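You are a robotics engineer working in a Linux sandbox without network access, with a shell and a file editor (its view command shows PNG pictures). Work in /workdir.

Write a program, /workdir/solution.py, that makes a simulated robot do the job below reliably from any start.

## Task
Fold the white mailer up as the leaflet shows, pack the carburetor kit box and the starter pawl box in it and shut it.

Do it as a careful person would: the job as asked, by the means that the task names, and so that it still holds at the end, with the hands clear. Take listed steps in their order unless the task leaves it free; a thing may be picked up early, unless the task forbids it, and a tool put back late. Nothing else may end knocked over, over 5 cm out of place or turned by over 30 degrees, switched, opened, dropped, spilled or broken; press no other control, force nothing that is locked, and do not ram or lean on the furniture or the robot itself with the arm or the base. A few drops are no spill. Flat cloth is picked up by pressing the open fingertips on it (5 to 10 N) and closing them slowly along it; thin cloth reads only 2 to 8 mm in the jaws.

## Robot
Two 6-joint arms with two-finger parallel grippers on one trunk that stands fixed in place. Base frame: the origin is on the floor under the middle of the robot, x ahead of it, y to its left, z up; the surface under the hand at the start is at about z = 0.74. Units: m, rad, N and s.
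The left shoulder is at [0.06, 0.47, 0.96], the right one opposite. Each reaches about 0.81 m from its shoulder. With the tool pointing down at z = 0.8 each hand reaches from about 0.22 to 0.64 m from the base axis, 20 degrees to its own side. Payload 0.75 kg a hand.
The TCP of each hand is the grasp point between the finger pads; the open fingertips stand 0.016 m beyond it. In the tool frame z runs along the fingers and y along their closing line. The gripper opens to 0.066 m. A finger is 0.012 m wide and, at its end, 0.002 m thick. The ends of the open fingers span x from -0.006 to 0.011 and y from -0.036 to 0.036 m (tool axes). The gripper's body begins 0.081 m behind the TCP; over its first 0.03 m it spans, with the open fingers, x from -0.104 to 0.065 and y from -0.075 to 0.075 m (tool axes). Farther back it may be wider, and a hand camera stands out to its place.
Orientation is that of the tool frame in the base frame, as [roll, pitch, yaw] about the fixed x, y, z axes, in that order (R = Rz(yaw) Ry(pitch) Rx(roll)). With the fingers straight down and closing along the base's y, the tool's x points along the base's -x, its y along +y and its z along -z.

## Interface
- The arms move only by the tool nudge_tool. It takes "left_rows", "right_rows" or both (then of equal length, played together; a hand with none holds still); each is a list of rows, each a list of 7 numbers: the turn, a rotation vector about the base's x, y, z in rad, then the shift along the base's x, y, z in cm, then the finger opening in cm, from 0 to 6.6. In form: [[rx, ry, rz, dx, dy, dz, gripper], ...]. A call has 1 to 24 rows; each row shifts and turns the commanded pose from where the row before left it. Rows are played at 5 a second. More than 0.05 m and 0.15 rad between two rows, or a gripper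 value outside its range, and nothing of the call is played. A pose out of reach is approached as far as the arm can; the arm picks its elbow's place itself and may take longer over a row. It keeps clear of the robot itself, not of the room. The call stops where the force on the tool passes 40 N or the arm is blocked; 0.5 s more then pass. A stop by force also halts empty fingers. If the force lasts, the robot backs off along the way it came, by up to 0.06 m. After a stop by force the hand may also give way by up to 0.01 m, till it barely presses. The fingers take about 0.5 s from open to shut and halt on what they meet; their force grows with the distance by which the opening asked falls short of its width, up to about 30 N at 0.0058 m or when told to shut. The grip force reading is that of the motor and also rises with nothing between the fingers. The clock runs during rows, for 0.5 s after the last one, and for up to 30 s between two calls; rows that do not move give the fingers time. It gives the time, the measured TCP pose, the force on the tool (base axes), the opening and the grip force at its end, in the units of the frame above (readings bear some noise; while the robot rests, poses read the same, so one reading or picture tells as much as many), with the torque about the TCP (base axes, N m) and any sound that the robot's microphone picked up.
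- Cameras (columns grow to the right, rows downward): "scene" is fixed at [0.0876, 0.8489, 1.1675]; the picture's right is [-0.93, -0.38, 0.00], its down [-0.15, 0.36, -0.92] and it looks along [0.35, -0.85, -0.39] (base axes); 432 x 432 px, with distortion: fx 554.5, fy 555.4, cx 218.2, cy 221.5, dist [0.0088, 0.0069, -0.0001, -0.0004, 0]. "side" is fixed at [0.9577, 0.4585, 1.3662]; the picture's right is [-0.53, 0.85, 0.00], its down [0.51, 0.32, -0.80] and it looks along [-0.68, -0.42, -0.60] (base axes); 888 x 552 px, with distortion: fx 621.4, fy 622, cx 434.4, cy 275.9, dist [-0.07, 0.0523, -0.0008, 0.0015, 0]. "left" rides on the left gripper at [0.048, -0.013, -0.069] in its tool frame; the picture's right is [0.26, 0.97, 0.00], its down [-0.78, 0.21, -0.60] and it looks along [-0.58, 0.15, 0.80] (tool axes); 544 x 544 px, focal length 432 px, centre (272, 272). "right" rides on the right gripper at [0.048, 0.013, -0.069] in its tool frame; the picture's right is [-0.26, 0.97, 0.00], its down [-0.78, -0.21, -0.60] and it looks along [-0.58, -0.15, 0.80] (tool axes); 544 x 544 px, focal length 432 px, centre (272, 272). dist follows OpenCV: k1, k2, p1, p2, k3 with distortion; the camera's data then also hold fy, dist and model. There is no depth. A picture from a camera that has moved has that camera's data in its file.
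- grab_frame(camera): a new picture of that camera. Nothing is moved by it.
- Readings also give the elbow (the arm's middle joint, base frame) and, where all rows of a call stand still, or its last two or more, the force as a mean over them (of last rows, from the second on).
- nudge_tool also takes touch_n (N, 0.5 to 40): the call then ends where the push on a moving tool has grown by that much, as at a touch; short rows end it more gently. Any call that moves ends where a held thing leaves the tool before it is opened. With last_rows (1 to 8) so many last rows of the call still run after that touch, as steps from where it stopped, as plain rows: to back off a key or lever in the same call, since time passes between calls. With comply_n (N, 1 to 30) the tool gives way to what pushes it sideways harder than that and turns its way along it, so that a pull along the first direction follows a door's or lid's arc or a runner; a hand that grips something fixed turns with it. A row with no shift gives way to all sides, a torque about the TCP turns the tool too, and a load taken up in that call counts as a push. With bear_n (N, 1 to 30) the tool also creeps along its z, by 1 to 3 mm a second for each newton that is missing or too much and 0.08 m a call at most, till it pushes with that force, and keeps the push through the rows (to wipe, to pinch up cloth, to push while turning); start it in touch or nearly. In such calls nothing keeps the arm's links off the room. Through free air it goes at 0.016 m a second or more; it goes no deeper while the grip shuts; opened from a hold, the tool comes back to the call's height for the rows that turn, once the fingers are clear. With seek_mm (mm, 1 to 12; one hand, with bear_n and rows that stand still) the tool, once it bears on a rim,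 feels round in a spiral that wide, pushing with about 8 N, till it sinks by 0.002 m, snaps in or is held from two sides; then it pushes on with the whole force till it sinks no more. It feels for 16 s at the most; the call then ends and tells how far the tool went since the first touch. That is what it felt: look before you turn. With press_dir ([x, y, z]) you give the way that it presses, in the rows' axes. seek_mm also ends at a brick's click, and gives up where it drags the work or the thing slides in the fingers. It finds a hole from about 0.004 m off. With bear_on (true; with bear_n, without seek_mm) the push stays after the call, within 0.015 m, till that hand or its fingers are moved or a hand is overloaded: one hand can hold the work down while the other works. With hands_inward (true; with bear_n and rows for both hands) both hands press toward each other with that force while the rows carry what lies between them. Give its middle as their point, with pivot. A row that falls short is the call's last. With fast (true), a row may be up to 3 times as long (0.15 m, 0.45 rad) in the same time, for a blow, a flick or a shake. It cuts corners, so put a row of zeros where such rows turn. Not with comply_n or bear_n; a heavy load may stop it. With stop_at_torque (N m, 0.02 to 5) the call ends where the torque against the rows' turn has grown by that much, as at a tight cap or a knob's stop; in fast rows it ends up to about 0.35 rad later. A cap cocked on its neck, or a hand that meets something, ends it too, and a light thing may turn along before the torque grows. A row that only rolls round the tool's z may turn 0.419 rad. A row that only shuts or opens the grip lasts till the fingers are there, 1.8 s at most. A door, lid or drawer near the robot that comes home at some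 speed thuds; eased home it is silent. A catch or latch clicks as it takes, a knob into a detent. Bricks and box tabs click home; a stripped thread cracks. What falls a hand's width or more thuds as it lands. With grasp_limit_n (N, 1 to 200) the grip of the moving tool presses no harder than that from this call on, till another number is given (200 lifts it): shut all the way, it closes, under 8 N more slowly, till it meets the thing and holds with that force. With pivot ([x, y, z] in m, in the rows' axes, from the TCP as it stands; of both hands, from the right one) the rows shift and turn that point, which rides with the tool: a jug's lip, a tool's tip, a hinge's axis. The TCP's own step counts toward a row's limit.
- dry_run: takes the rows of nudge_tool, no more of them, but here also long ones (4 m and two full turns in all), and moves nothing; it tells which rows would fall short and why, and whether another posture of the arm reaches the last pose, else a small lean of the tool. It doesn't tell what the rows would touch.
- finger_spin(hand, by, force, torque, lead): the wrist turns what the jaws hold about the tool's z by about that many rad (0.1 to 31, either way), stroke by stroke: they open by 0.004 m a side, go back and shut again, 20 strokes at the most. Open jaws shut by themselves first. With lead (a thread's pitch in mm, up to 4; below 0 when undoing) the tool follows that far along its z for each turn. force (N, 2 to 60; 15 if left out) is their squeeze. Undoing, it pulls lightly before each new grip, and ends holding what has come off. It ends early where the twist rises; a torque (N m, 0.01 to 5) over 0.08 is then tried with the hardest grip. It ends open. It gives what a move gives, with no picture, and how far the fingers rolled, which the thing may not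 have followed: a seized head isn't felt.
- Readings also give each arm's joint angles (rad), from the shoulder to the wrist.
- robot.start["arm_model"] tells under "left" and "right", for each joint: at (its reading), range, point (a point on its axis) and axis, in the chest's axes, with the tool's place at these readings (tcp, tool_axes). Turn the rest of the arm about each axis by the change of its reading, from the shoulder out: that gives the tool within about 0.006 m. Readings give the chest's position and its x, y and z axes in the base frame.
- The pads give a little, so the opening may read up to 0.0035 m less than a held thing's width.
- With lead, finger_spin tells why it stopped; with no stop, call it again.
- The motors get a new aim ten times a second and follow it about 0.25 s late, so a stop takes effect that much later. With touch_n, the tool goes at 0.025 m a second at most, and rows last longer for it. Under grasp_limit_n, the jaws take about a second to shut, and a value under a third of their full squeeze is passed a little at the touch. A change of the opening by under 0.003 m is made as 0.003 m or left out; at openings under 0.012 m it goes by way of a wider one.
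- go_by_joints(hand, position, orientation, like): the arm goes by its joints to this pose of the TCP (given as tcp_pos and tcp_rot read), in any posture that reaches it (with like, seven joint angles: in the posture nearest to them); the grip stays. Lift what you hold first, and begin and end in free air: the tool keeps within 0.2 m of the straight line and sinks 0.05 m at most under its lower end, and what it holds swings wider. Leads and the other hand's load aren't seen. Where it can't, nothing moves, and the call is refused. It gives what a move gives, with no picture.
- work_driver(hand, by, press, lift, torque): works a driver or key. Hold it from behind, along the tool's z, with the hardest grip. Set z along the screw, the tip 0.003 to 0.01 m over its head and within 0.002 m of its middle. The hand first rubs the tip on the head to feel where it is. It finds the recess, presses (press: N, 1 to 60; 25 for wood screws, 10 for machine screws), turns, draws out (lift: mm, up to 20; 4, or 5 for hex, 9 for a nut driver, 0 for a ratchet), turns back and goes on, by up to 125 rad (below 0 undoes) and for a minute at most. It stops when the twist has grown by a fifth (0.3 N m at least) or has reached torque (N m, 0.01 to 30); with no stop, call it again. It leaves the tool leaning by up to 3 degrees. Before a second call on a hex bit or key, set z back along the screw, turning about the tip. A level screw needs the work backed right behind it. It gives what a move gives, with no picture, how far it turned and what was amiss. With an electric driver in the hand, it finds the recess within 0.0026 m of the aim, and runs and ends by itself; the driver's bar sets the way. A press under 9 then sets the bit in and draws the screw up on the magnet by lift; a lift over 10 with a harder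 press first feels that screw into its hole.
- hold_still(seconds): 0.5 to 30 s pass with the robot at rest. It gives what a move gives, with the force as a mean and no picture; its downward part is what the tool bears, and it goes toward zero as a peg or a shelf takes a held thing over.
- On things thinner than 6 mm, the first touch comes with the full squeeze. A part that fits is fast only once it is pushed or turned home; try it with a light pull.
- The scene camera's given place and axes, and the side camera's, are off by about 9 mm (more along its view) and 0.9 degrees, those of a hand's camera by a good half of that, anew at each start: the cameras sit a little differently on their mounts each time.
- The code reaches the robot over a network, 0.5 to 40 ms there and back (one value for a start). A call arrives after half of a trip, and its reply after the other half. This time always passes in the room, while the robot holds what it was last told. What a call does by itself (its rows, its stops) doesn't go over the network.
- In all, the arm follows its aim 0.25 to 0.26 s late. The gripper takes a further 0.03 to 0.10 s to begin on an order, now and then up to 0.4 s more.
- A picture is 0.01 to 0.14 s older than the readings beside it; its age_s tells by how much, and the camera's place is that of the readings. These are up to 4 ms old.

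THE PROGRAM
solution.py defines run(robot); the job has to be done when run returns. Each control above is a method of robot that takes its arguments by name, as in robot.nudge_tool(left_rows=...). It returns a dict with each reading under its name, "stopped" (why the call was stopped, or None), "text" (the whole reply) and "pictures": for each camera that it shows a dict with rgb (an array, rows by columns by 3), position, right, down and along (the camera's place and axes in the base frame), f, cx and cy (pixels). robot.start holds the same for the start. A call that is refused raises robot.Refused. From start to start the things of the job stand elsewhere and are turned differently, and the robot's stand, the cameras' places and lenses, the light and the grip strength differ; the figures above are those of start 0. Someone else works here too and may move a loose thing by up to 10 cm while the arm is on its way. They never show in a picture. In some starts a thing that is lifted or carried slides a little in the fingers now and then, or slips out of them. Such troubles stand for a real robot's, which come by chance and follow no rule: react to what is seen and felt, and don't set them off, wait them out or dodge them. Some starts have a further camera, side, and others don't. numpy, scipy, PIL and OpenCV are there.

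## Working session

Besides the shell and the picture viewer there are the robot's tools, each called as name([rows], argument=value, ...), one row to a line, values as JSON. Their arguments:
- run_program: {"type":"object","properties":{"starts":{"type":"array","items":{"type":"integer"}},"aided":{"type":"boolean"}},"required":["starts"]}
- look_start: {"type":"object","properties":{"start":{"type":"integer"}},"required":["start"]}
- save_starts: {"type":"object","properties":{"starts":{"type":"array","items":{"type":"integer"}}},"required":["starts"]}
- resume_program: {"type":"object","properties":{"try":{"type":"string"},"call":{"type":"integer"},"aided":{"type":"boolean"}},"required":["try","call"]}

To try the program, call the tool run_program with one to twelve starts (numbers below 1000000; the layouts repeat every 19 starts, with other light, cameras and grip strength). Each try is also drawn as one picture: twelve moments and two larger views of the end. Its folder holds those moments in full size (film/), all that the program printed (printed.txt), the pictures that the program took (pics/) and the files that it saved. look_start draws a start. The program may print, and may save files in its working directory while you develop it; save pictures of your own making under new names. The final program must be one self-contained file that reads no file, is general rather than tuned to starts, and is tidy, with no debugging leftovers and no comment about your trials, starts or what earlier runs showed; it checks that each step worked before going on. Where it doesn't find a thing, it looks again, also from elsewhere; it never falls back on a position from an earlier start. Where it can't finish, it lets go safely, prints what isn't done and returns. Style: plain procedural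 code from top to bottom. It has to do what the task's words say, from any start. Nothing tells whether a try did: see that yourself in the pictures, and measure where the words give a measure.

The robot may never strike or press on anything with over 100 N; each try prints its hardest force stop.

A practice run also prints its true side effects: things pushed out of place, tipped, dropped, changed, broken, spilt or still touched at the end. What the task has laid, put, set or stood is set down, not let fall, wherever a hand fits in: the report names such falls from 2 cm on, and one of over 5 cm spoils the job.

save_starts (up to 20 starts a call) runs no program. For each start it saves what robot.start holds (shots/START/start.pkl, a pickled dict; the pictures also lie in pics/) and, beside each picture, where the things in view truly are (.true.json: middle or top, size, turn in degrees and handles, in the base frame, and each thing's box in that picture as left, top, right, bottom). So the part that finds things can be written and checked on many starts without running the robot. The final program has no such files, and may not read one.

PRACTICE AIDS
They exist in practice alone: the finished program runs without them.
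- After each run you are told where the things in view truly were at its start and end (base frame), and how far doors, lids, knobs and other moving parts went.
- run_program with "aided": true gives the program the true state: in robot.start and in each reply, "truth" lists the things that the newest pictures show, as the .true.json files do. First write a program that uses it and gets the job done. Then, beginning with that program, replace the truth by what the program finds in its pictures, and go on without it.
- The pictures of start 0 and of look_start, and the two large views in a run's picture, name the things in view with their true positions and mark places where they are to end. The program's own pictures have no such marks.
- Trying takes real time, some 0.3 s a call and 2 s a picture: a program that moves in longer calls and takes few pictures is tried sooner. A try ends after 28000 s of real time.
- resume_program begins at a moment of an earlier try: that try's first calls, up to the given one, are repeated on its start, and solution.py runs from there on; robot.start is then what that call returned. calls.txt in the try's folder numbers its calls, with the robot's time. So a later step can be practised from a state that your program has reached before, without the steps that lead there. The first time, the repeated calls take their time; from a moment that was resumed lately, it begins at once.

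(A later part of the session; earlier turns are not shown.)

run_program(starts=[0,3,7,12,14], aided=true)

```text
start 0: the program ran to its end; ended at 1060 s after 599 calls; force stops 4, the hardest at 41 N; side effects: none; picture: runs/053_start0/film.png
truly, at the start (base frame, m): white mailer middle [0.302, 0.092, 0.741], turned -75.0 degrees; carburetor kit box middle [0.374, 0.375, 0.749], turned 40.0 degrees; white mailer inside top [0.306, 0.093, 0.743], turned -75.0 degrees; starter pawl box middle [0.335, -0.19, 0.75], turned -77.0 degrees; white mailer right outer wall middle [0.335, -0.026, 0.741], turned to -0.0 degrees (shut 90.0, open 0.0); white mailer right wall top middle [0.345, -0.063, 0.741], turned to -0.0 degrees (shut 90.0, open 0.0); white mailer right back ear middle [0.412, 0.011, 0.741], turned to 0.0 degrees (shut 90.0, open 0.0); white mailer right inner wall middle [0.354, -0.099, 0.741], turned to -0.0 degrees (shut 90.0, open 0.0); white mailer right front ear middle [0.249, -0.034, 0.741], turned to -0.0 degrees (shut 90.0, open 0.0); white mailer left lid wing middle [0.439, 0.236, 0.741], turned to 0.0 degrees (shut 90.0, open 0.0); white mailer back wall middle [0.386, 0.115, 0.741], turned to -0.0 degrees (shut 90.0, open 0.0); white mailer right lid wing middle [0.493, 0.038, 0.741], turned to 0.0 degrees (shut 90.0, open 0.0); white mailer front wall middle [0.22, 0.07, 0.741], turned to 0.0 degrees (shut 90.0, open 0.0); white mailer left back ear middle [0.356, 0.218, 0.741], turned to 0.0 degrees (shut 90.0, open 0.0); white mailer lid middle [0.467, 0.137, 0.741], turned to -0.0 degrees (shut 90.0, open 0.0); white mailer left inner wall middle [0.251, 0.283, 0.741], turned to -0.0 degrees (shut 90.0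, open 0.0)
truly, at the end (base frame, m): white mailer middle [0.368, -0.018, 0.741], turned -78.0 degrees; carburetor kit box middle [0.451, 0.374, 0.749], turned -91.0 degrees; white mailer inside top [0.372, -0.017, 0.743], turned -78.0 degrees; starter pawl box middle [0.529, -0.252, 0.75], turned -83.0 degrees; white mailer right inner wall middle [0.393, -0.13, 0.817], turned to 59.4 degrees (shut 90.0, open 0.0); white mailer left lid wing middle [0.421, 0.098, 0.857], turned to -1.4 degrees (shut 90.0, open 0.0); white mailer right front ear middle [0.343, -0.115, 0.781], turned to 79.4 degrees (shut 90.0, open 0.0); white mailer left front ear middle [0.306, 0.052, 0.781], turned to 98.8 degrees (shut 90.0, open 0.0); white mailer right wall top middle [0.398, -0.155, 0.792], turned to 37.3 degrees (shut 90.0, open 0.0); white mailer left inner wall middle [0.326, 0.175, 0.742], turned to 0.2 degrees (shut 90.0, open 0.0); white mailer front wall middle [0.303, -0.032, 0.772], turned to 63.8 degrees (shut 90.0, open 0.0); white mailer left wall top middle [0.334, 0.139, 0.742], turned to 0.7 degrees (shut 90.0, open 0.0); white mailer right lid wing middle [0.464, -0.102, 0.857], turned to 1.2 degrees (shut 90.0, open 0.0); white mailer left back ear middle [0.386, 0.078, 0.779], turned to 77.4 degrees (shut 90.0, open 0.0); white mailer right outer wall middle [0.393, -0.129, 0.765], turned to 42.6 degrees (shut 90.0, open 0.0); white mailer tuck flap middle [0.457, 0.001, 0.937], turned to 0.0 degrees (shut 90.0, open 0.0)
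truly, parts that move: white mailer right outer wall turns from 90 (shut) to 0 (open) degrees: -0 at the start, -6.9 to 94.8 on the way, 42.6 at the end; white mailer right wall top turns from 90 (shut) to 0 (open) degrees: -0 at the start, -0 to 80.6 on the way, 37.3 at the end; white mailer right back ear turns from 90 (shut) to 0 (open) degrees: 0 at the start, -17.3 to 172 on the way, 98.9 at the end; white mailer right inner wall turns from 90 (shut) to 0 (open) degrees: -0 at the start, -0 to 112.1 on the way, 59.4 at the end; white mailer right front ear turns from 90 (shut) to 0 (open) degrees: -0 at the start, -4.8 to 172 on the way, 79.4 at the end; white mailer left lid wing turns from 90 (shut) to 0 (open) degrees: 0 at the start, -3 to 0.5 on the way, -1.4 at the end; white mailer back wall turns from 90 (shut) to 0 (open) degrees: -0 at the start, -0 to 143.5 on the way, 76.6 at the end; white mailer right lid wing turns from 90 (shut) to 0 (open) degrees: 0 at the start, 0 to 8.8 on the way, 1.2 at the end
While trying to lock the right side: the right hand was stopped on its way.
While trying to lock the right side: the right hand was stopped on its way.

start 3: the program ran to its end; ended at 1403 s after 792 calls; force stops 0; side effects: none; picture: runs/053_start3/film.png
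truly, at the start (base frame, m): white mailer middle [0.332, 0.044, 0.741], turned -57.0 degrees; carburetor kit box middle [0.3, 0.362, 0.749], turned -120.0 degrees; white mailer inside top [0.335, 0.046, 0.743], turned -57.0 degrees; starter pawl box middle [0.444, -0.213, 0.75], turned -9.0 degrees; white mailer left lid wing middle [0.418, 0.222, 0.741], turned to 0.0 degrees (shut 90.0, open 0.0); white mailer left back ear middle [0.344, 0.18, 0.741], turned to 0.0 degrees (shut 90.0, open 0.0); white mailer left wall top middle [0.244, 0.178, 0.741], turned to -0.0 degrees (shut 90.0, open 0.0); white mailer left inner wall middle [0.224, 0.209, 0.741], turned to -0.0 degrees (shut 90.0, open 0.0); white mailer left outer wall middle [0.265, 0.146, 0.741], turned to -0.0 degrees (shut 90.0, open 0.0); white mailer right front ear middle [0.32, -0.093, 0.741], turned to -0.0 degrees (shut 90.0, open 0.0); white mailer lid middle [0.475, 0.137, 0.741], turned to -0.0 degrees (shut 90.0, open 0.0); white mailer front wall middle [0.26, -0.003, 0.741], turned to 0.0 degrees (shut 90.0, open 0.0); white mailer back wall middle [0.404, 0.091, 0.741], turned to -0.0 degrees (shut 90.0, open 0.0); white mailer tuck flap middle [0.542, 0.181, 0.741], turned to -0.0 degrees (shut 90.0, open 0.0); white mailer right outer wall middle [0.399, -0.059, 0.741], turned to -0.0 degrees (shut 90.0, open 0.0); white mailer right wall top middle [0.42, -0.091, 0.741], turned to -0.0 degrees (shut 90.0, open 0.0)
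truly, at the end (base frame, m): white mailer middle [0.443, 0.013, 0.741], turned -75.0 degrees; carburetor kit box middle [0.437, 0.043, 0.752], turned 15.0 degrees; white mailer inside top [0.447, 0.014, 0.743], turned -75.0 degrees; starter pawl box middle [0.45, -0.021, 0.753], turned -167.0 degrees; white mailer left lid wing middle [0.423, 0.084, 0.826], turned to 98.6 degrees (shut 90.0, open 0.0); white mailer left wall top middle [0.421, 0.096, 0.81], turned to 93.8 degrees (shut 90.0, open 0.0); white mailer tuck flap middle [0.401, 0.002, 0.859], turned to 85.2 degrees (shut 90.0, open 0.0); white mailer left outer wall middle [0.42, 0.099, 0.776], turned to 89.6 degrees (shut 90.0, open 0.0); white mailer right lid wing middle [0.46, -0.058, 0.826], turned to 98.6 degrees (shut 90.0, open 0.0); white mailer left inner wall middle [0.422, 0.092, 0.776], turned to 85.6 degrees (shut 90.0, open 0.0); white mailer lid middle [0.458, 0.017, 0.845], turned to 46.2 degrees (shut 90.0, open 0.0); white mailer right wall top middle [0.465, -0.069, 0.811], turned to 86.9 degrees (shut 90.0, open 0.0); white mailer right front ear middle [0.437, -0.076, 0.774], turned to 89.5 degrees (shut 90.0, open 0.0); white mailer front wall middle [0.394, 0.0, 0.776], turned to 90.6 degrees (shut 90.0, open 0.0); white mailer right outer wall middle [0.466, -0.072, 0.776], turned to 89.6 degrees (shut 90.0, open 0.0); white mailer right inner wall middle [0.464, -0.065, 0.777], turned to 92.5 degrees (shut 90.0, open 0.0)
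truly, parts that move: white mailer left lid wing turns from 90 (shut) to 0 (open) degrees: 0 at the start, -0.9 to 172 on the way, 98.6 at the end; white mailer left back ear turns from 90 (shut) to 0 (open) degrees: 0 at the start, -14.2 to 172 on the way, 89.5 at the end; white mailer left wall top turns from 90 (shut) to 0 (open) degrees: -0 at the start, -0 to 99.3 on the way, 93.8 at the end; white mailer left inner wall turns from 90 (shut) to 0 (open) degrees: -0 at the start, -0 to 110 on the way, 85.6 at the end; white mailer left outer wall turns from 90 (shut) to 0 (open) degrees: -0 at the start, -7.6 to 90.4 on the way, 89.6 at the end; white mailer right front ear turns from 90 (shut) to 0 (open) degrees: -0 at the start, -6.8 to 172 on the way, 89.5 at the end; white mailer lid turns from 90 (shut) to 0 (open) degrees: -0 at the start, -0.2 to 85.7 on the way, 46.2 at the end; white mailer front wall turns from 90 (shut) to 0 (open) degrees: 0 at the start, 0 to 139.8 on the way, 90.6 at the end

start 7: the program ran to its end; ended at 1265 s after 705 calls; force stops 0; side effects: none; picture: runs/053_start7/film.png
truly, at the start (base frame, m): white mailer middle [0.417, -0.14, 0.741], turned -111.0 degrees; carburetor kit box middle [0.406, 0.218, 0.749], turned 97.0 degrees; white mailer inside top [0.421, -0.141, 0.743], turned -111.0 degrees; starter pawl box middle [0.347, -0.477, 0.75], turned -130.0 degrees; white mailer right back ear middle [0.458, -0.271, 0.741], turned to 0.0 degrees (shut 90.0, open 0.0); white mailer left front ear middle [0.377, -0.009, 0.741], turned to -0.0 degrees (shut 90.0, open 0.0); white mailer right lid wing middle [0.54, -0.296, 0.741], turned to 0.0 degrees (shut 90.0, open 0.0); white mailer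 right inner wall middle [0.347, -0.325, 0.741], turned to -0.0 degrees (shut 90.0, open 0.0); white mailer right wall top middle [0.36, -0.29, 0.741], turned to -0.0 degrees (shut 90.0, open 0.0); white mailer right outer wall middle [0.374, -0.255, 0.741], turned to -0.0 degrees (shut 90.0, open 0.0); white mailer left wall top middle [0.475, 0.01, 0.741], turned to -0.0 degrees (shut 90.0, open 0.0); white mailer left outer wall middle [0.461, -0.025, 0.741], turned to -0.0 degrees (shut 90.0, open 0.0); white mailer left inner wall middle [0.488, 0.045, 0.741], turned to -0.0 degrees (shut 90.0, open 0.0); white mailer front wall middle [0.337, -0.109, 0.741], turned to 0.0 degrees (shut 90.0, open 0.0); white mailer back wall middle [0.498, -0.171, 0.741], turned to -0.0 degrees (shut 90.0, open 0.0); white mailer lid middle [0.577, -0.201, 0.741], turned to -0.0 degrees (shut 90.0, open 0.0)
truly, at the end (base frame, m): white mailer right wall top middle [0.356, -0.088, 0.811], turned to 90.2 degrees (shut 90.0, open 0.0); white mailer left wall top middle [0.369, 0.081, 0.81], turned to 94.1 degrees (shut 90.0, open 0.0); white mailer right front ear middle [0.327, -0.086, 0.775], turned to 89.5 degrees (shut 90.0, open 0.0); white mailer right outer wall middle [0.356, -0.092, 0.776], turned to 89.6 degrees (shut 90.0, open 0.0); white mailer right lid wing middle [0.359, -0.077, 0.783], turned to 98.3 degrees (shut 90.0, open 0.0); white mailer right inner wall middle [0.356, -0.085, 0.777], turned to 89.2 degrees (shut 90.0, open 0.0); white mailer left front ear middle [0.339, 0.084, 0.775], turned to 89.5 degrees (shut 90.0, open 0.0); white mailer left outer wall middle [0.369, 0.085, 0.776], turned to 89.6 degrees (shut 90.0, open 0.0); white mailer left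 lid wing middle [0.37, 0.069, 0.783], turned to 98.7 degrees (shut 90.0, open 0.0); white mailer left inner wall middle [0.368, 0.078, 0.776], turned to 85.3 degrees (shut 90.0, open 0.0); white mailer lid middle [0.363, -0.004, 0.808], turned to 91.4 degrees (shut 90.0, open 0.0); white mailer front wall middle [0.31, 0.0, 0.776], turned to 89.3 degrees (shut 90.0, open 0.0); white mailer tuck flap middle [0.313, 0.0, 0.775], turned to 88.3 degrees (shut 90.0, open 0.0); white mailer back wall middle [0.413, -0.007, 0.776], turned to 91.1 degrees (shut 90.0, open 0.0)
truly, parts that move: white mailer right back ear turns from 90 (shut) to 0 (open) degrees: 0 at the start, -16.5 to 172 on the way, 89.5 at the end; white mailer left front ear turns from 90 (shut) to 0 (open) degrees: -0 at the start, -6.7 to 172 on the way, 89.5 at the end; white mailer right lid wing turns from 90 (shut) to 0 (open) degrees: 0 at the start, -19.4 to 172 on the way, 98.3 at the end; white mailer right inner wall turns from 90 (shut) to 0 (open) degrees: -0 at the start, -0 to 110.1 on the way, 89.2 at the end; white mailer right wall top turns from 90 (shut) to 0 (open) degrees: -0 at the start, -0 to 98.9 on the way, 90.2 at the end; white mailer right outer wall turns from 90 (shut) to 0 (open) degrees: -0 at the start, -6.4 to 94.4 on the way, 89.6 at the end; white mailer left wall top turns from 90 (shut) to 0 (open) degrees: -0 at the start, -0 to 99.3 on the way, 94.1 at the end; white mailer left outer wall turns from 90 (shut) to 0 (open) degrees: -0 at the start, -6.9 to 90.4 on the way, 89.6 at the end

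start 12: the program ran to its end; ended at 1352 s after 847 calls; force stops 2, the hardest at 40 N; side effects: none; picture: runs/053_start12/film.png
truly, at the start (base frame, m): white mailer middle [0.237, -0.076, 0.741], turned -80.0 degrees; carburetor kit box middle [0.304, 0.222, 0.749], turned 136.0 degrees; white mailer inside top [0.241, -0.076, 0.743], turned -80.0 degrees; starter pawl box middle [0.353, -0.355, 0.75], turned 171.0 degrees; white mailer left lid wing middle [0.387, 0.053, 0.741], turned to 0.0 degrees (shut 90.0, open 0.0); white mailer left back ear middle [0.302, 0.044, 0.741], turned to 0.0 degrees (shut 90.0, open 0.0); white mailer lid middle [0.405, -0.047, 0.741], turned to -0.0 degrees (shut 90.0, open 0.0); white mailer back wall middle [0.322, -0.062, 0.741], turned to -0.0 degrees (shut 90.0, open 0.0); white mailer left outer wall middle [0.216, 0.045, 0.741], turned to -0.0 degrees (shut 90.0, open 0.0); white mailer left wall top middle [0.21, 0.082, 0.741], turned to -0.0 degrees (shut 90.0, open 0.0); white mailer left inner wall middle [0.204, 0.119, 0.741], turned to -0.0 degrees (shut 90.0, open 0.0); white mailer right inner wall middle [0.27, -0.271, 0.741], turned to -0.0 degrees (shut 90.0, open 0.0); white mailer right back ear middle [0.338, -0.168, 0.741], turned to 0.0 degrees (shut 90.0, open 0.0); white mailer tuck flap middle [0.485, -0.034, 0.741], turned to -0.0 degrees (shut 90.0, open 0.0); white mailer right wall top middle [0.264, -0.235, 0.741], turned to -0.0 degrees (shut 90.0, open 0.0); white mailer right lid wing middle [0.422, -0.148, 0.741], turned to 0.0 degrees (shut 90.0, open 0.0)
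truly, at the end (base frame, m): white mailer middle [0.368, 0.005, 0.784], turned -110.0 degrees; carburetor kit box middle [0.535, 0.221, 0.749], turned 94.0 degrees; white mailer inside top [0.371, 0.003, 0.782], turned -110.0 degrees; starter pawl box middle [0.529, -0.359, 0.75], turned -90.0 degrees; white mailer right front ear middle [0.351, -0.077, 0.832], turned to 96.9 degrees (shut 90.0, open 0.0); white mailer right wall top middle [0.361, -0.141, 0.812], turned to 38.1 degrees (shut 90.0, open 0.0); white mailer right outer wall middle [0.348, -0.109, 0.797], turned to 43.5 degrees (shut 90.0, open 0.0); white mailer right inner wall middle [0.385, -0.118, 0.822], turned to 72.0 degrees (shut 90.0, open 0.0); white mailer left front ear middle [0.406, 0.077, 0.833], turned to 99.1 degrees (shut 90.0, open 0.0); white mailer front wall middle [0.365, 0.006, 0.85], turned to 81.5 degrees (shut 90.0, open 0.0); white mailer left outer wall middle [0.41, 0.12, 0.785], turned to -0.2 degrees (shut 90.0, open 0.0); white mailer left wall top middle [0.423, 0.156, 0.785], turned to -0.4 degrees (shut 90.0, open 0.0); white mailer left inner wall middle [0.435, 0.191, 0.785], turned to 0.2 degrees (shut 90.0, open 0.0); white mailer right back ear middle [0.39, -0.098, 0.77], turned to 79.0 degrees (shut 90.0, open 0.0); white mailer left back ear middle [0.448, 0.062, 0.771], turned to 99.0 degrees (shut 90.0, open 0.0); white mailer right lid wing middle [0.467, -0.14, 0.773], turned to 0.4 degrees (shut 90.0, open 0.0)
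truly, parts that move: white mailer left lid wing turns from 90 (shut) to 0 (open) degrees: 0 at the start, -2.5 to 0 on the way, -0.1 at the end; white mailer left back ear turns from 90 (shut) to 0 (open) degrees: 0 at the start, -13.3 to 172 on the way, 99 at the end; white mailer lid turns from 90 (shut) to 0 (open) degrees: -0 at the start, -1.8 to 20.6 on the way, 4.9 at the end; white mailer back wall turns from 90 (shut) to 0 (open) degrees: -0 at the start, -0 to 142.7 on the way, 68.9 at the end; white mailer left outer wall turns from 90 (shut) to 0 (open) degrees: -0 at the start, -9.1 to 4.5 on the way, -0.2 at the end; white mailer left wall top turns from 90 (shut) to 0 (open) degrees: -0 at the start, -0.4 to 7.1 on the way, -0.4 at the end; white mailer left inner wall turns from 90 (shut) to 0 (open) degrees: -0 at the start, -0 to 4.4 on the way, 0.2 at the end; white mailer right inner wall turns from 90 (shut) to 0 (open) degrees: -0 at the start, -0 to 122.6 on the way, 72 at the end

start 14: the program ran to its end; ended at 1430 s after 827 calls; force stops 0; side effects: none; picture: runs/053_start14/film.png
truly, at the start (base frame, m): white mailer middle [0.413, 0.094, 0.741], turned 152.0 degrees; carburetor kit box middle [0.347, 0.374, 0.749], turned -75.0 degrees; white mailer inside top [0.411, 0.09, 0.743], turned 152.0 degrees; starter pawl box middle [0.367, -0.269, 0.75], turned 48.0 degrees; white mailer right front ear middle [0.357, 0.219, 0.741], turned to -0.0 degrees (shut 90.0, open 0.0); white mailer front wall middle [0.453, 0.17, 0.741], turned to 0.0 degrees (shut 90.0, open 0.0); white mailer right outer wall middle [0.304, 0.151, 0.741], turned to -0.0 degrees (shut 90.0, open 0.0); white mailer tuck flap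 middle [0.296, -0.128, 0.741], turned to -0.0 degrees (shut 90.0, open 0.0); white mailer right wall top middle [0.271, 0.169, 0.741], turned to -0.0 degrees (shut 90.0, open 0.0); white mailer lid middle [0.333, -0.057, 0.741], turned to -0.0 degrees (shut 90.0, open 0.0); white mailer right lid wing middle [0.243, -0.008, 0.741], turned to 0.0 degrees (shut 90.0, open 0.0); white mailer right inner wall middle [0.238, 0.186, 0.741], turned to -0.0 degrees (shut 90.0, open 0.0); white mailer back wall middle [0.373, 0.018, 0.741], turned to -0.0 degrees (shut 90.0, open 0.0); white mailer left lid wing middle [0.424, -0.104, 0.741], turned to 0.0 degrees (shut 90.0, open 0.0); white mailer left front ear middle [0.548, 0.119, 0.741], turned to -0.0 degrees (shut 90.0, open 0.0); white mailer right back ear middle [0.278, 0.069, 0.741], turned to 0.0 degrees (shut 90.0, open 0.0)
truly, at the end (base frame, m): white mailer middle [0.472, 0.01, 0.741], turned -78.0 degrees; carburetor kit box middle [0.47, 0.041, 0.752], turned -168.0 degrees; white mailer inside top [0.476, 0.011, 0.743], turned -78.0 degrees; starter pawl box middle [0.483, -0.024, 0.753], turned -168.0 degrees; white mailer left lid wing middle [0.456, 0.082, 0.828], turned to 98.7 degrees (shut 90.0, open 0.0); white mailer tuck flap middle [0.43, 0.002, 0.86], turned to 86.4 degrees (shut 90.0, open 0.0); white mailer left wall top middle [0.455, 0.094, 0.81], turned to 93.9 degrees (shut 90.0, open 0.0); white mailer left outer wall middle [0.454, 0.097, 0.776], turned to 89.6 degrees (shut 90.0, open 0.0); white mailer left inner wall middle [0.456, 0.09, 0.776], turned to 85.5 degrees (shut 90.0, open 0.0); white mailer right lid wing middle [0.485, -0.062, 0.828], turned to 98.8 degrees (shut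 90.0, open 0.0); white mailer lid middle [0.488, 0.013, 0.846], turned to 44.7 degrees (shut 90.0, open 0.0); white mailer right wall top middle [0.489, -0.073, 0.811], turned to 83.7 degrees (shut 90.0, open 0.0); white mailer right front ear middle [0.461, -0.079, 0.774], turned to 89.5 degrees (shut 90.0, open 0.0); white mailer front wall middle [0.422, 0.0, 0.776], turned to 90.6 degrees (shut 90.0, open 0.0); white mailer right outer wall middle [0.49, -0.076, 0.776], turned to 89.6 degrees (shut 90.0, open 0.0); white mailer right inner wall middle [0.488, -0.069, 0.778], turned to 95.7 degrees (shut 90.0, open 0.0)
truly, parts that move: white mailer right front ear turns from 90 (shut) to 0 (open) degrees: -0 at the start, -5.8 to 172 on the way, 89.5 at the end; white mailer front wall turns from 90 (shut) to 0 (open) degrees: 0 at the start, 0 to 139 on the way, 90.6 at the end; white mailer right outer wall turns from 90 (shut) to 0 (open) degrees: -0 at the start, -6.6 to 95 on the way, 89.6 at the end; white mailer tuck flap turns from 90 (shut) to 0 (open) degrees: -0 at the start, -0 to 148.4 on the way, 86.4 at the end; white mailer right wall top turns from 90 (shut) to 0 (open) degrees: -0 at the start, -0 to 98.8 on the way, 83.7 at the end; white mailer lid turns from 90 (shut) to 0 (open) degrees: -0 at the start, -0.7 to 85.8 on the way, 44.7 at the end; white mailer right lid wing turns from 90 (shut) to 0 (open) degrees: 0 at the start, -23.6 to 172 on the way, 98.8 at the end; white mailer right inner wall turns from 90 (shut) to 0 (open) degrees: -0 at the start, -0 to 112 on the way, 95.7 at the end
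```

```bash
cd /workdir; ls runs | tail -5; for d in runs/053*; do echo $d; tail -n 2 $d/log.txt | cut -c1-200; done
```

```text
053_start0
053_start12
053_start14
053_start3
053_start7
runs/053_start0
FAILED could not lock the right side
calls 599 pics 102 cpu 25 real 1115
runs/053_start12
FAILED could not lock the right side
calls 847 pics 105 cpu 29 real 1375
runs/053_start14
FAILED could not fold the lid
calls 827 pics 145 cpu 31 real 1565
runs/053_start3
FAILED could not fold the lid
calls 792 pics 142 cpu 30 real 1542
runs/053_start7
DONE
calls 705 pics 129 cpu 29 real 1394
```

```bash
cd /workdir; cat > dev/part.sh <<'E'
#!/bin/bash
# usage: part.sh run "from pattern" nlines
cat /workdir/runs/$1*/log.txt | grep -m1 -A$3 -E "$2" | sed -E 's/ [LR][FB]E=(9[7-9]|10[01])\b//g; s/ [LR][IOT]=(8[5-9]|9[0-4])\b//g; s/ [LR][FB]E=(89|90)\b//g; s/ (front|back)=(89|90)\b//g; s/ lid=[0-6]\.[0-9]//; s/ \|d -?0 -?[01] [12] -?0 t0//; s/np.float64//g; s/ [LR]W=9[89]//g'
E
chmod +x dev/part.sh; dev/part.sh 053_start0 "fold the right outer" 62
```

```text
  ('STEP', 'fold the right outer') front=75
  2.2 l:(-47,-64,48.3) e(-2,1,-1) F[-5,-2,1] front=74 back=76 |d 0 1 2 1 t1
  tipped l:(-47,-43,80.3) e(-2,1,-2) F[-5,-4,1] r:(231,-17,31.0) e(0,0,-0) F[1,-4,2] front=75 back=76 |d -1 5 17 1 t17
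  under r:(196,-18,29.7) e(1,-1,-0) F[3,-3,2] front=75 back=76 |d -1 5 17 1 t17
  down l:(-47,-66,47.2) e(7,2,10) F[0,1,9] r:(194,-16,48.8) e(1,1,1) F[1,4,-6] RI=3.7 front=73 RT=4.2 RO=9 back=75 |d -1 0 2 1 t0
  66 r:(182,-17,86.7) e(2,-0,-1) F[1,0,-5] RI=7 front=73 RT=8 RO=21 back=75 |d -1 0 2 1 t0
  66 r:(153,-17,121.5) e(1,1,-1) F[2,0,-4] RI=7 front=73 RT=8 RO=42 back=75 |d -1 0 2 1 t0
  66 r:(115,-17,148.0) e(1,2,-0) F[1,0,-5] RI=7 front=73 RT=8 RO=64 back=75 |d -1 0 2 1 t0
  66 r:(70,-19,153.5) e(2,1,-2) F[5,-6,1] RI=6 front=73 RT=7 back=75 |d -1 0 2 1 t0
  66 r:(45,-20,149.0) e(2,2,-2) F[6,-4,2] RI=10 front=73 RT=12 RFE=104 RBE=107 |d -1 0 2 1 t0
  66 r:(27,-20,135.4) e(0,-1,1) F[4,-5,4] RI=14 front=73 RT=32 RFE=106 RO=95 RBE=111 |d -1 0 1 1 t0
  66 r:(20,-19,119.4) e(-1,-2,1) F[4,-5,4] RI=14 front=72 RT=54 RFE=106 RO=95 RBE=111 back=75 |d -1 0 1 1 t0
  out r:(194,-17,156.6) e(-0,-0,0) F[-2,4,-4] front=73 RT=28 back=75 RO=51 |d 3 -4 1 0 t0
LOOK 449 [354.5, 0.4, -88.3] moved [-4.0, -3.0, 0.0] RT=28 RO=51 front=73 
  ('STEP', 'lock the right side') RT=28 RO=51 front=73
  66 r:(152,2,111.8) e(1,1,-2) F[3,-2,1] RT=28 RO=65 front=73 back=75 |d 2 2 1 0 t0
  66 r:(93,2,110.6) e(2,2,-1) F[6,-4,0] RT=32 front=73 |d 2 2 1 0 t0
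  66 r:(75,2,93.5) e(2,2,1) F[5,-2,2] RI=7 RT=47 front=73 |d 1 2 1 0 t0
  66 r:(69,2,76.5) e(-1,1,3) F[4,-4,3] RT=63 RI=13 front=73 |d 1 2 1 0 t0
  66 l:(-77,1,72.8) e(6,6,17) F[3,4,5] RT=64 RI=11 LFE=93 front=71 |d 0 2 2 0 t0
  56 l:(-78,4,70.1) e(6,8,16) F[-1,1,13] RT=64 RI=11 LBE=86 LFE=93 RBE=102 front=76
  46 l:(-78,3,68.1) e(6,8,16) F[-3,-2,14] RT=64 RI=11 LBE=85 LFE=93 RFE=103 front=81
  36 l:(-77,3,66.1) e(7,8,16) F[-3,-3,12] RT=66 RI=11 LBE=87 LFE=94 RFE=105 front=84
  26 l:(-77,2,63.9) e(7,7,16) F[-3,-3,14] RT=66 RI=11 LFE=94 LBE=88 RFE=105 front=86
  66 r:(68,2,57.6) e(-1,0,2) F[6,-4,3] RT=81 RI=19 LFE=94 LBE=88 front=86
  61 r:(69,3,42.2) e(-1,1,3) F[4,-2,3] RI=45 RT=75 LFE=95 LBE=88 front=86 back=79
  43 r:(71,2,25.3) e(-1,1,2) F[4,-2,4] RI=68 RFE=96 RT=77 RBE=93 LFE=95 LBE=88 front=86 back=80
  ('pinch', 8.3) r:(82,0,14.0) e(0,0,-2) F[-10,5,-8] RI=112 RT=68 LBE=93 front=86 back=80 |d -4 1 2 -1 t1
  ('down', 8.3) r:(83,0,12.5) e(-6,5,9) F[-1,-1,10] RI=112 RT=68 LBE=92 front=86 back=80 |d -3 1 1 -1 t0
  (10, 8.7) r:(83,0,12.4) e(-6,5,9) F[-3,0,12] RI=112 RT=68 LBE=92 front=86 back=80 |d -3 1 1 -1 t0
  (6, 8.9) r:(83,0,12.2) e(-6,5,9) F[0,-1,9] RI=111 RT=69 LBE=92 front=86 back=80 |d -3 1 1 -1 t0
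  (3, 9.2) r:(83,-1,9.6) e(-6,4,7) F[-3,0,7] RI=111 RT=69 LBE=92 front=86 back=80 |d -3 1 1 -1 t0
  (2, 9.1) r:(83,-1,9.4) e(-6,3,6) F[-2,0,6] RI=111 RT=69 LBE=92 front=86 back=80 |d -3 1 1 -1 t0
  12 r:(83,-0,73.9) e(-8,6,15) F[-2,1,16] RI=72 LBE=92 RT=45 RBE=87 RO=51 front=87 |d -3 0 1 -1 t0
  22 r:(83,0,73.6) e(-15,12,27) F[-1,-1,26] RI=72 LBE=92 RT=45 RBE=86 RO=51 front=87 |d -3 0 1 -1 t0
STOPPED stopped in row 8 (right hand): the force on the tool passed its limit at 40 N (the readings are from
STOPPED stopped in row 11 (right hand): the force on the tool passed its limit at 40 N (the readings are fro
  ('pinch', 0.0) r:(41,-4,66.7) e(-41,-4,51) F[-6,-5,26] LBE=92 RT=29 RO=75 RBE=128 front=87 |d -7 8 1 1 t0
  ('down', 0.0) r:(43,-7,67.6) e(-4,1,14) F[8,-3,2] RI=76 LBE=91 RT=39 RO=73 front=86 RBE=126 |d -4 6 1 0 t0
  (10, 0.0) r:(43,-8,67.6) e(-4,1,14) F[7,-4,2] RI=76 LBE=91 RT=39 RO=73 front=86 RBE=125 |d -4 6 1 0 t0
  (6, 0.0) r:(43,-8,67.6) e(-5,1,14) F[6,-2,2] RI=76 LBE=91 RT=39 RO=73 front=86 RBE=125 |d -4 6 1 0 t0
  (3, 0.0) r:(43,-8,67.6) e(-5,0,14) F[5,-3,2] RI=76 LBE=91 RT=39 front=86 RO=73 RBE=124 |d -4 6 1 0 t0
  (2, 0.0) r:(42,-8,67.6) e(-5,0,14) F[5,-2,2] RI=76 LBE=91 RT=39 front=86 RO=73 RBE=123 |d -4 6 1 0 t0
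  12 r:(82,-0,76.2) e(-9,6,15) F[-3,1,12] RI=74 LBE=74 LFE=96 RFE=92 RT=44 RO=51 front=80 |d 8 5 1 0 t0
  22 r:(83,-0,76.2) e(-15,11,28) F[-8,6,19] RI=77 LBE=74 LFE=96 RT=40 RO=50 front=80 |d 8 5 1 0 t0
STOPPED stopped in row 8 (right hand): the force on the tool passed its limit at 41 N (the readings are from
STOPPED stopped in row 12 (right hand): the force on the tool passed its limit at 41 N (the readings are fro
  ('pinch', 0.0) r:(77,2,20.6) e(-5,2,5) F[-2,0,2] RFE=83 LBE=76 RO=37 front=74 RI=65 RT=40 back=82 |d 9 19 1 8 t0
  ('down', 0.0) r:(82,-1,13.1) e(-2,2,4) F[6,-2,2] RFE=80 LBE=74 RO=37 front=69 RI=64 RT=40 back=82 |d 11 19 2 8 t0
  (10, 0.0) r:(82,-1,12.5) e(-2,2,3) F[6,-4,1] RFE=80 LBE=74 RO=38 front=69 RI=64 RT=40 back=82 |d 11 19 1 8 t0
  (6, 0.0) r:(82,-1,12.6) e(-2,2,3) F[6,-3,1] RFE=80 LBE=74 RO=38 front=69 RI=64 RT=40 back=82 |d 11 19 1 8 t0
  (3, 0.0) r:(82,-1,12.6) e(-3,2,3) F[5,-4,1] RFE=80 LBE=74 RO=38 front=69 RI=64 RT=40 back=82 |d 11 19 1 8 t0
  (2, 0.0) r:(81,-1,13.0) e(-3,2,3) F[5,-2,2] RFE=80 LBE=74 RO=38 front=69 RI=64 RT=40 back=82 |d 11 19 1 8 t0
  12 r:(93,-5,47.7) e(1,1,1) F[-1,1,3] RFE=79 LBE=58 RI=61 front=67 RO=41 RT=38 |d 24 19 1 10 t0
  22 r:(100,-12,35.7) e(2,-0,1) F[-1,0,2] RFE=79 LBE=58 front=67 RO=40 RI=61 RT=38 |d 24 19 1 10 t0
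  ('pinch', 0.0) r:(80,-0,18.0) e(-2,-0,2) F[-7,4,-3] RFE=79 LBE=57 front=67 RO=41 RI=61 RT=38 back=81 |d 24 19 1 10 t0
  ('down', 0.0) r:(88,-4,7.1) e(1,1,0) F[-1,2,2] RFE=79 LBE=57 front=63 RO=41 RI=61 RT=38 |d 24 19 1 10 t0
  (10, 0.0) r:(88,-5,6.7) e(1,0,-0) F[-1,1,2] RFE=79 LBE=57 front=63 RO=41 RI=61 RT=38 |d 24 19 1 10 t0
  (6, 0.0) r:(89,-5,6.6) e(1,-0,-0) F[-1,1,3] RFE=79 LBE=57 front=63 RO=41 RI=61 RT=38 |d 24 19 1 10 t0
  (3, 0.0) r:(89,-5,6.3) e(2,-0,-1) F[-1,1,3] RFE=79 LBE=57 front=62 RO=41 RI=61 RT=38 |d 24 19 1 10 t0
  (2, 0.0) r:(89,-6,5.9) e(2,-1,-1) F[1,1,2] RFE=79 LBE=57 front=62 RO=41 RI=61 RT=38 |d 24 19 1 10 t0
  12 r:(93,-7,47.2) e(2,-1,0) F[0,-2,2] RFE=79 LBE=52 front=63 RI=59 RO=42 RT=37 |d 30 18 1 11 t0
  22 r:(101,-13,34.2) e(3,-1,-1) F[1,-1,2] RFE=79 LBE=52 front=63 RO=42 RI=59 RT=37 |d 30 18 1 11 t0
```

```bash
cd /workdir; dev/part.sh 053_start7 "lock the right" 24;  echo; dev/part.sh 053_start12 "lock the right" 28
```

```text
  ('STEP', 'lock the right side') RT=27 RO=51 front=74
  66 r:(151,1,113.2) e(0,0,-1) F[5,-3,1] RT=27 RO=66 front=74 back=75 |d 2 2 1 0 t0
  66 r:(92,2,110.4) e(0,1,-0) F[5,-4,0] RT=31 front=74 |d 2 2 1 0 t0
  66 r:(74,2,93.0) e(-0,2,1) F[6,-3,2] RI=8 RT=47 RBE=102 front=74 |d 2 2 1 0 t0
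  66 r:(68,2,77.3) e(-4,2,3) F[6,-3,3] RT=59 RI=15 RFE=102 front=74 |d 2 2 1 0 t0
  66 l:(-76,3,71.5) e(8,8,16) F[4,5,10] RT=61 RI=13 LBE=93 LFE=93 RFE=102 RBE=102 front=73 |d -0 2 1 0 t0
  56 l:(-77,4,69.8) e(7,9,16) F[1,1,13] RT=61 RI=13 RFE=102 RBE=103 front=77 |d -0 2 1 0 t0
  46 l:(-77,3,67.9) e(6,8,16) F[-3,-4,14] RT=62 RI=12 LBE=88 RBE=106 front=80 |d -0 2 1 0 t0
  36 l:(-77,3,65.6) e(6,8,16) F[-4,-3,14] RT=64 RI=12 LBE=88 RBE=106 front=83 |d -0 2 1 0 t0
  26 l:(-77,3,62.8) e(6,8,15) F[-3,-4,13] RT=65 RI=12 front=87 |d -0 2 1 0 t0
  66 r:(66,2,56.4) e(-3,1,1) F[5,-4,3] RI=12 front=87 |d -0 2 1 0 t0
  61 r:(67,3,44.9) e(-4,1,5) F[5,-3,4] RI=25 front=87 |d -0 2 1 0 t0
  43 r:(70,3,25.5) e(-4,1,4) F[4,-2,3] RI=42 RFE=93 RT=99 RBE=95 LBE=91 LFE=91 front=87 |d -1 2 1 0 t0
  ('pinch', 8.3) r:(83,2,17.2) e(1,2,1) F[-7,4,-5] RI=110 RT=70 LBE=94 LFE=94 front=88 |d -4 2 1 0 t0
  ('down', 8.3) r:(83,2,17.1) e(-7,5,11) F[-2,1,12] RI=110 RT=70 LBE=94 LFE=94 front=88 |d -4 2 1 0 t0
  (10, 8.6) r:(84,2,16.8) e(-7,5,10) F[-2,0,11] RI=107 RT=73 LBE=94 LFE=94 front=88 |d -4 2 1 0 t0
SOUND ['heard: click']
  (6, 9.0) r:(83,2,15.8) e(-7,5,9) F[-3,1,8] RI=100 RT=80 LBE=94 LFE=94 front=88 |d -4 2 1 0 t0
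  (3, 9.4) r:(84,1,12.9) e(-7,4,6) F[-3,1,5] RI=100 RT=80 LBE=94 LFE=94 front=88 |d -3 2 1 0 t0
  (2, 9.2) r:(84,1,12.6) e(-7,3,6) F[-3,0,4] RI=100 RT=80 LBE=94 LFE=94 front=88 |d -3 2 1 0 t0
  12 r:(82,0,72.6) e(-9,6,14) F[-1,0,13] LBE=94 LFE=94 |d -3 2 1 0 t0
  22 r:(82,0,72.3) e(-16,11,26) F[-3,0,20] LBE=94 LFE=94 |d -3 2 1 0 t0
  out r:(83,2,126.2) e(0,2,3) F[0,0,-4] LBE=93 LFE=93 |d -4 2 1 0 t0
LOOK 487 [366.3, 1.2, -93.4] moved [6.0, 6.0, -3.0] LFE=93 front=88 LBE=93 
  ('STEP', 'fold the left outer') LFE=93 front=88 LBE=93

  ('STEP', 'lock the right side') RT=26 RO=51
  66 r:(151,1,113.2) e(0,0,-1) F[6,-2,1] RT=27 RO=66 front=74 back=75 |d 3 2 1 1 t0
  66 r:(91,3,109.1) e(-0,2,-1) F[5,-3,1] RT=31 front=74 |d 3 2 1 1 t0
  66 r:(75,3,93.4) e(0,3,1) F[6,-2,2] RI=8 RT=46 front=74 |d 3 2 1 1 t0
  66 r:(69,2,76.8) e(-2,2,3) F[5,-2,3] RT=63 RI=12 front=74 |d 3 2 1 1 t0
  66 l:(-84,-7,41.8) e(-1,-2,-0) F[0,1,3] RT=64 RI=12 front=74 |d 2 2 1 1 t0
  56 l:(-85,-8,38.5) e(-2,-3,-2) F[-3,-4,2] RT=64 RI=12 front=74 |d 2 2 1 1 t0
  46 l:(-83,-6,37.9) e(0,-1,-0) F[-2,-3,3] RT=64 RI=12 front=74 |d 2 2 1 1 t0
  36 l:(-84,-6,37.1) e(0,-1,1) F[-2,-1,3] RT=64 RI=12 front=74 |d 2 2 1 1 t0
  26 l:(-84,-6,34.8) e(0,-1,1) F[-3,-4,3] RT=64 RI=12 front=74 |d 2 2 1 1 t0
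  66 r:(67,3,56.4) e(-2,1,1) F[6,-4,3] RT=69 RI=32 front=74 back=75 |d 1 3 1 1 t0
  61 r:(68,3,43.6) e(-2,2,3) F[6,-3,3] RT=70 RI=49 RFE=102 RBE=102 front=74 back=75 |d 2 3 1 1 t0
  43 r:(69,3,24.7) e(-3,2,2) F[5,-2,4] RI=81 RT=64 front=74 back=75 |d 1 3 1 1 t0
  ('pinch', 8.3) r:(82,3,16.6) e(0,3,1) F[-6,4,-4] RI=120 LFE=102 RT=60 front=74 back=75 |d -3 1 3 2 t1
  ('down', 8.3) r:(83,1,13.9) e(-6,3,8) F[3,-5,12] RI=122 RT=57 front=74 back=75 |d -2 -0 1 1 t0
  (10, 8.3) r:(83,1,13.9) e(-6,3,8) F[3,-4,12] RI=122 RT=57 front=74 back=75 |d -2 -0 1 1 t0
  (6, 8.3) r:(83,1,13.9) e(-6,3,8) F[2,-4,12] RI=122 RT=57 front=74 back=75 |d -2 -0 1 1 t0
  (3, 8.3) r:(83,1,13.9) e(-6,3,8) F[1,-3,13] RI=122 RT=57 front=74 back=75 |d -2 -0 1 1 t0
  (2, 8.3) r:(84,1,13.9) e(-5,3,8) F[2,-4,13] RI=122 RT=57 front=74 back=76 |d -2 -0 1 1 t0
  12 r:(89,-4,50.9) e(-2,3,3) F[-1,0,0] RI=122 RT=58 front=75 back=76 |d 6 -11 33 0 t24
  22 r:(94,-8,40.3) e(-4,4,5) F[0,1,4] RI=122 RT=58 front=75 back=76 |d 9 -13 26 -1 t24
  ('pinch', 0.0) r:(80,8,23.3) e(-2,8,7) F[-6,4,-4] LBE=119 RBE=86 RI=73 RT=42 RO=70 back=62 |d -28 -73 40 -18 t48
  ('down', 0.0) r:(80,8,22.2) e(-6,5,10) F[5,-5,6] LBE=119 RBE=86 RI=75 RT=39 RO=70 back=62 |d -28 -73 40 -18 t48
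  (10, 0.0) r:(80,8,22.2) e(-6,5,10) F[5,-5,6] LBE=119 RBE=86 RI=75 RT=39 RO=70 back=62 |d -28 -73 40 -18 t48
  (6, 0.0) r:(80,8,22.2) e(-7,5,10) F[5,-4,6] LBE=119 RBE=86 RI=75 RT=39 RO=71 back=62 |d -28 -73 40 -18 t48
  (3, 0.0) r:(80,8,22.2) e(-7,5,10) F[6,-4,6] LBE=119 RBE=86 RI=75 RT=39 RO=71 back=62 |d -28 -73 40 -18 t48
  (2, 0.0) r:(80,8,22.1) e(-7,5,10) F[5,-5,6] LBE=119 RBE=86 RI=75 RT=39 RO=71 back=62 |d -28 -73 40 -18 t48
  12 r:(92,-5,48.2) e(1,2,1) F[0,0,2] LBE=120 RBE=86 RI=73 RT=39 RO=53 back=61 |d -29 -76 39 -19 t47
  22 r:(99,-9,37.0) e(1,2,1) F[0,0,2] LBE=120 RBE=86 RI=73 RT=39 RO=53 back=61 |d -29 -76 39 -19 t47
```

```bash
cd /workdir; for s in 0 7 12; do grep -E "LOOK|STEP|flat" runs/053_start$s/log.txt | sed -E "s/\) .*//; s/ \|d.*//" | sed -n '1,44p' | grep -v "slide the blank" | awk '/STEP/{printf "%s ", $0; next} /flat/{next} {print}' | sed -E "s/  \('STEP', //" | cut -c1-170 | head -17; echo; done; grep -E "flat|push" runs/053_start0/log.txt
```

```text
LOOK 83 [375.8, -28.6, -108.0] moved [14.2, 8.6, 9.3]  
LOOK 110 [355.2, 8.1, -105.0] moved [3.6, -3.3, -1.3]  
'fold the back' LOOK 189 [353.4, 12.4, -104.3] moved [-0.0, 3.0, 1.0] RBE=21 
LOOK 216 [375.6, -4.3, -105.3] moved [-1.0, 0.6, -0.0] RBE=21 
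'fold the back' LOOK 243 [375.6, -5.3, -106.3] moved [0.0, -1.0, -1.0] lid=5.1 
'fold the front' LOOK 274 [377.6, -8.3, -106.3] moved [2.0, -3.0, 0.0] LFE=24 lid=4.9 front=52 
'fold the front' LOOK 299 [377.7, -9.3, -106.3] moved [0.0, -1.0, 0.0] LFE=5.7 front=79 lid=4.9 
'set the mailer straight' LOOK 312 [361.5, 0.5, -90.3] moved [1.5, 0.5, -0.3] LFE=5.7 front=78 
'fold the right back ear' LOOK 340 [362.5, 4.5, -89.3] moved [1.0, 4.0, 1.0] LFE=5.7 front=78 RBE=99 
'fold the right front ear' LOOK 367 [360.5, 6.5, -88.3] moved [-2.0, 2.0, 1.0] LFE=5.7 RFE=99 front=75 RBE=99 
'fold the left back ear' LOOK 396 [359.5, 4.5, -89.3] moved [-1.0, -2.0, -1.0] LFE=5.7 RFE=99 front=75 RBE=99 
'fold the left front ear' LOOK 423 [358.5, 3.5, -88.3] moved [-1.0, -1.0, 1.0] RFE=98 LFE=99 RBE=99 front=75 LBE=99 
'fold the right outer' LOOK 449 [354.5, 0.4, -88.3] moved [-4.0, -3.0, 0.0] RT=28 RFE=99 LFE=99 RO=51 front=73 RBE=99 
'lock the right side' LOOK 566 [373.9, -29.3, -77.3] moved [19.4, -29.8, 11.0] RI=59 RFE=79 front=63 RT=37 LFE=99 RO=42 
'lock the right side' LOOK 583 [362.7, -14.5, -77.3] moved [-11.2, 14.9, 0.0] LFE=99 RI=59 RFE=79 RT=37 LBE=77 RO=42 
'lock the right side' LOOK 599 [363.7, -16.5, -77.3] moved [1.0, -2.0, 0.0] RI=59 RFE=79 LFE=99 RT=37 front=64 LBE=77 RO=43 

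LOOK 71 [367.6, 36.1, -106.2] moved [15.1, -20.3, -3.7]  
LOOK 98 [373.5, -13.0, -104.2] moved [2.5, 1.5, 0.3]  
LOOK 125 [370.5, 0.0, -104.2] moved [1.9, -5.1, 1.1]  
'fold the back' LOOK 204 [370.3, 1.2, -103.4] moved [1.0, 2.0, 1.0] RBE=18 
'fold the back' LOOK 231 [368.3, 3.2, -103.4] moved [-2.0, 2.0, 0.0] lid=7 
'fold the front' LOOK 261 [370.3, 2.2, -103.4] moved [2.0, -1.0, 0.0] LFE=20 lid=6 front=53 
'fold the front' LOOK 286 [371.3, 2.2, -103.4] moved [1.0, -0.0, 0.0] lid=6 front=79 
'set the mailer straight' LOOK 299 [362.3, -0.7, -90.4] moved [2.3, -0.7, -0.4] front=77 lid=6 
'fold the right back ear' LOOK 327 [363.3, 1.3, -90.4] moved [1.0, 2.0, 0.0] RBE=99 front=77 
'fold the right front ear' LOOK 354 [362.3, 4.3, -89.4] moved [-1.0, 3.0, 1.0] RFE=99 RBE=99 front=75 
'fold the left back ear' LOOK 383 [363.3, 1.3, -89.4] moved [1.0, -3.0, 0.0] RFE=99 RBE=99 front=75 
'fold the left front ear' LOOK 410 [361.2, -1.7, -90.4] moved [-2.0, -3.0, -1.0] RFE=99 LFE=100 RBE=99 front=76 
'fold the right outer' LOOK 436 [360.2, -4.7, -90.4] moved [-1.0, -3.0, 0.0] RT=27 RFE=99 LFE=100 RO=51 RBE=99 front=74 
'lock the right side' LOOK 487 [366.3, 1.2, -93.4] moved [6.0, 6.0, -3.0] RT=91 RFE=89 LFE=93 RO=90 RI=89 RBE=90 lid=4.8 front=88 LBE=93 
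'fold the left outer' LOOK 513 [364.3, 3.2, -93.4] moved [-2.0, 2.0, 0.0] RT=91 LT=30 RFE=90 RO=90 RI=89 LFE=93 lid=4.5 LO=49 
'lock the left side' LOOK 554 [364.3, 1.2, -94.4] moved [-0.0, -2.0, -1.0] RT=91 LT=95 RFE=89 RO=90 RI=89 LFE=90 lid=4.7 LO=90 LI=85 
'pack the carburetor kit box' LOOK 578 [364.3, 1.2, -94.4] moved [0.0, 0.0, 0.0] RT=91 LT=95 RFE=89 RO=90 RI=89 LFE=90 lid=4.7 LO=90 LI=85 

LOOK 86 [260.5, 14.2, -93.9] moved [-38.3, -15.5, 21.1]  
LOOK 114 [297.5, -5.7, -105.9] moved [3.7, 0.1, 3.5]  
'fold the back' LOOK 192 [297.5, -0.9, -103.4] moved [-0.0, 4.0, 2.0] RBE=13 
LOOK 219 [397.5, 0.2, -106.4] moved [-1.5, -0.1, -0.7] RBE=13 
LOOK 246 [365.5, -2.1, -103.4] moved [6.5, -2.0, 1.1] RBE=13 
'fold the back' LOOK 273 [366.5, -3.1, -103.4] moved [1.0, -1.0, 0.0] lid=7 
'fold the front' LOOK 303 [367.5, -5.1, -103.4] moved [1.0, -2.0, 0.0] LFE=26 front=52 lid=7 
'fold the front' LOOK 328 [368.5, -6.1, -103.4] moved [1.0, -1.0, 0.0] LFE=3.8 front=78 lid=7 
'set the mailer straight' LOOK 341 [359.5, 0.8, -89.4] moved [-0.5, 0.8, 0.6] LFE=3.8 front=78 lid=7 
'fold the right back ear' LOOK 369 [360.4, 2.8, -89.4] moved [1.0, 2.0, 0.0] LFE=3.8 front=78 
'fold the right front ear' LOOK 396 [361.4, 3.8, -89.4] moved [1.0, 1.0, 0.0] LFE=3.8 RFE=99 front=75 lid=5.7 
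'fold the left back ear' LOOK 425 [361.5, 0.8, -89.4] moved [0.0, -3.0, 0.0] LFE=3.8 RFE=98 LBE=99 front=75 RBE=99 
'fold the left front ear' LOOK 452 [361.5, -0.2, -89.4] moved [0.0, -1.0, 0.0] LFE=100 RFE=96 LBE=99 front=75 RBE=99 
'fold the right outer' LOOK 478 [358.5, -0.2, -89.4] moved [-3.0, -0.0, 0.0] RT=26 LFE=100 RFE=99 RO=51 LBE=99 
'lock the right side' LOOK 602 [248.5, -0.4, -85.4] moved [-110.0, -0.2, 4.0] LFE=99 RFE=97 RT=38 RI=72 RO=38 front=73 LBE=99 RBE=76 
'lock the right side' LOOK 726 [306.2, 24.2, -108.4] moved [57.7, 24.6, -23.0] RFE=97 RT=38 LFE=99 RO=43 front=81 RI=72 RBE=76 LBE=99 
'lock the right side' LOOK 847 [368.4, 6.9, -109.4] moved [62.2, -17.3, -1.0] RFE=97 RT=38 RO=44 RI=72 LFE=99 front=82 RBE=79 LBE=99 

  push r:(54,-28,63.7) e(1,10,5) F[1,3,8] LBE=-5.9 lid=18 RBE=-4.7 back=140 |d 2 2 2 -1 t0
  flat r:(54,-32,60.9) e(1,6,2) F[1,1,5] LBE=-15 lid=15 RBE=-17 back=144 |d 2 2 2 -1 t0
  push r:(-18,-11,38.8) e(-10,-19,2) F[-5,-3,5] front=137 back=80 lid=4.9 |d 2 4 1 0 t0
  flat r:(-17,-10,37.9) e(-9,-18,1) F[-4,-3,4] front=138 LFE=-4.7 back=80 lid=4.9 RFE=-4.8 |d 2 4 1 0 t0
```

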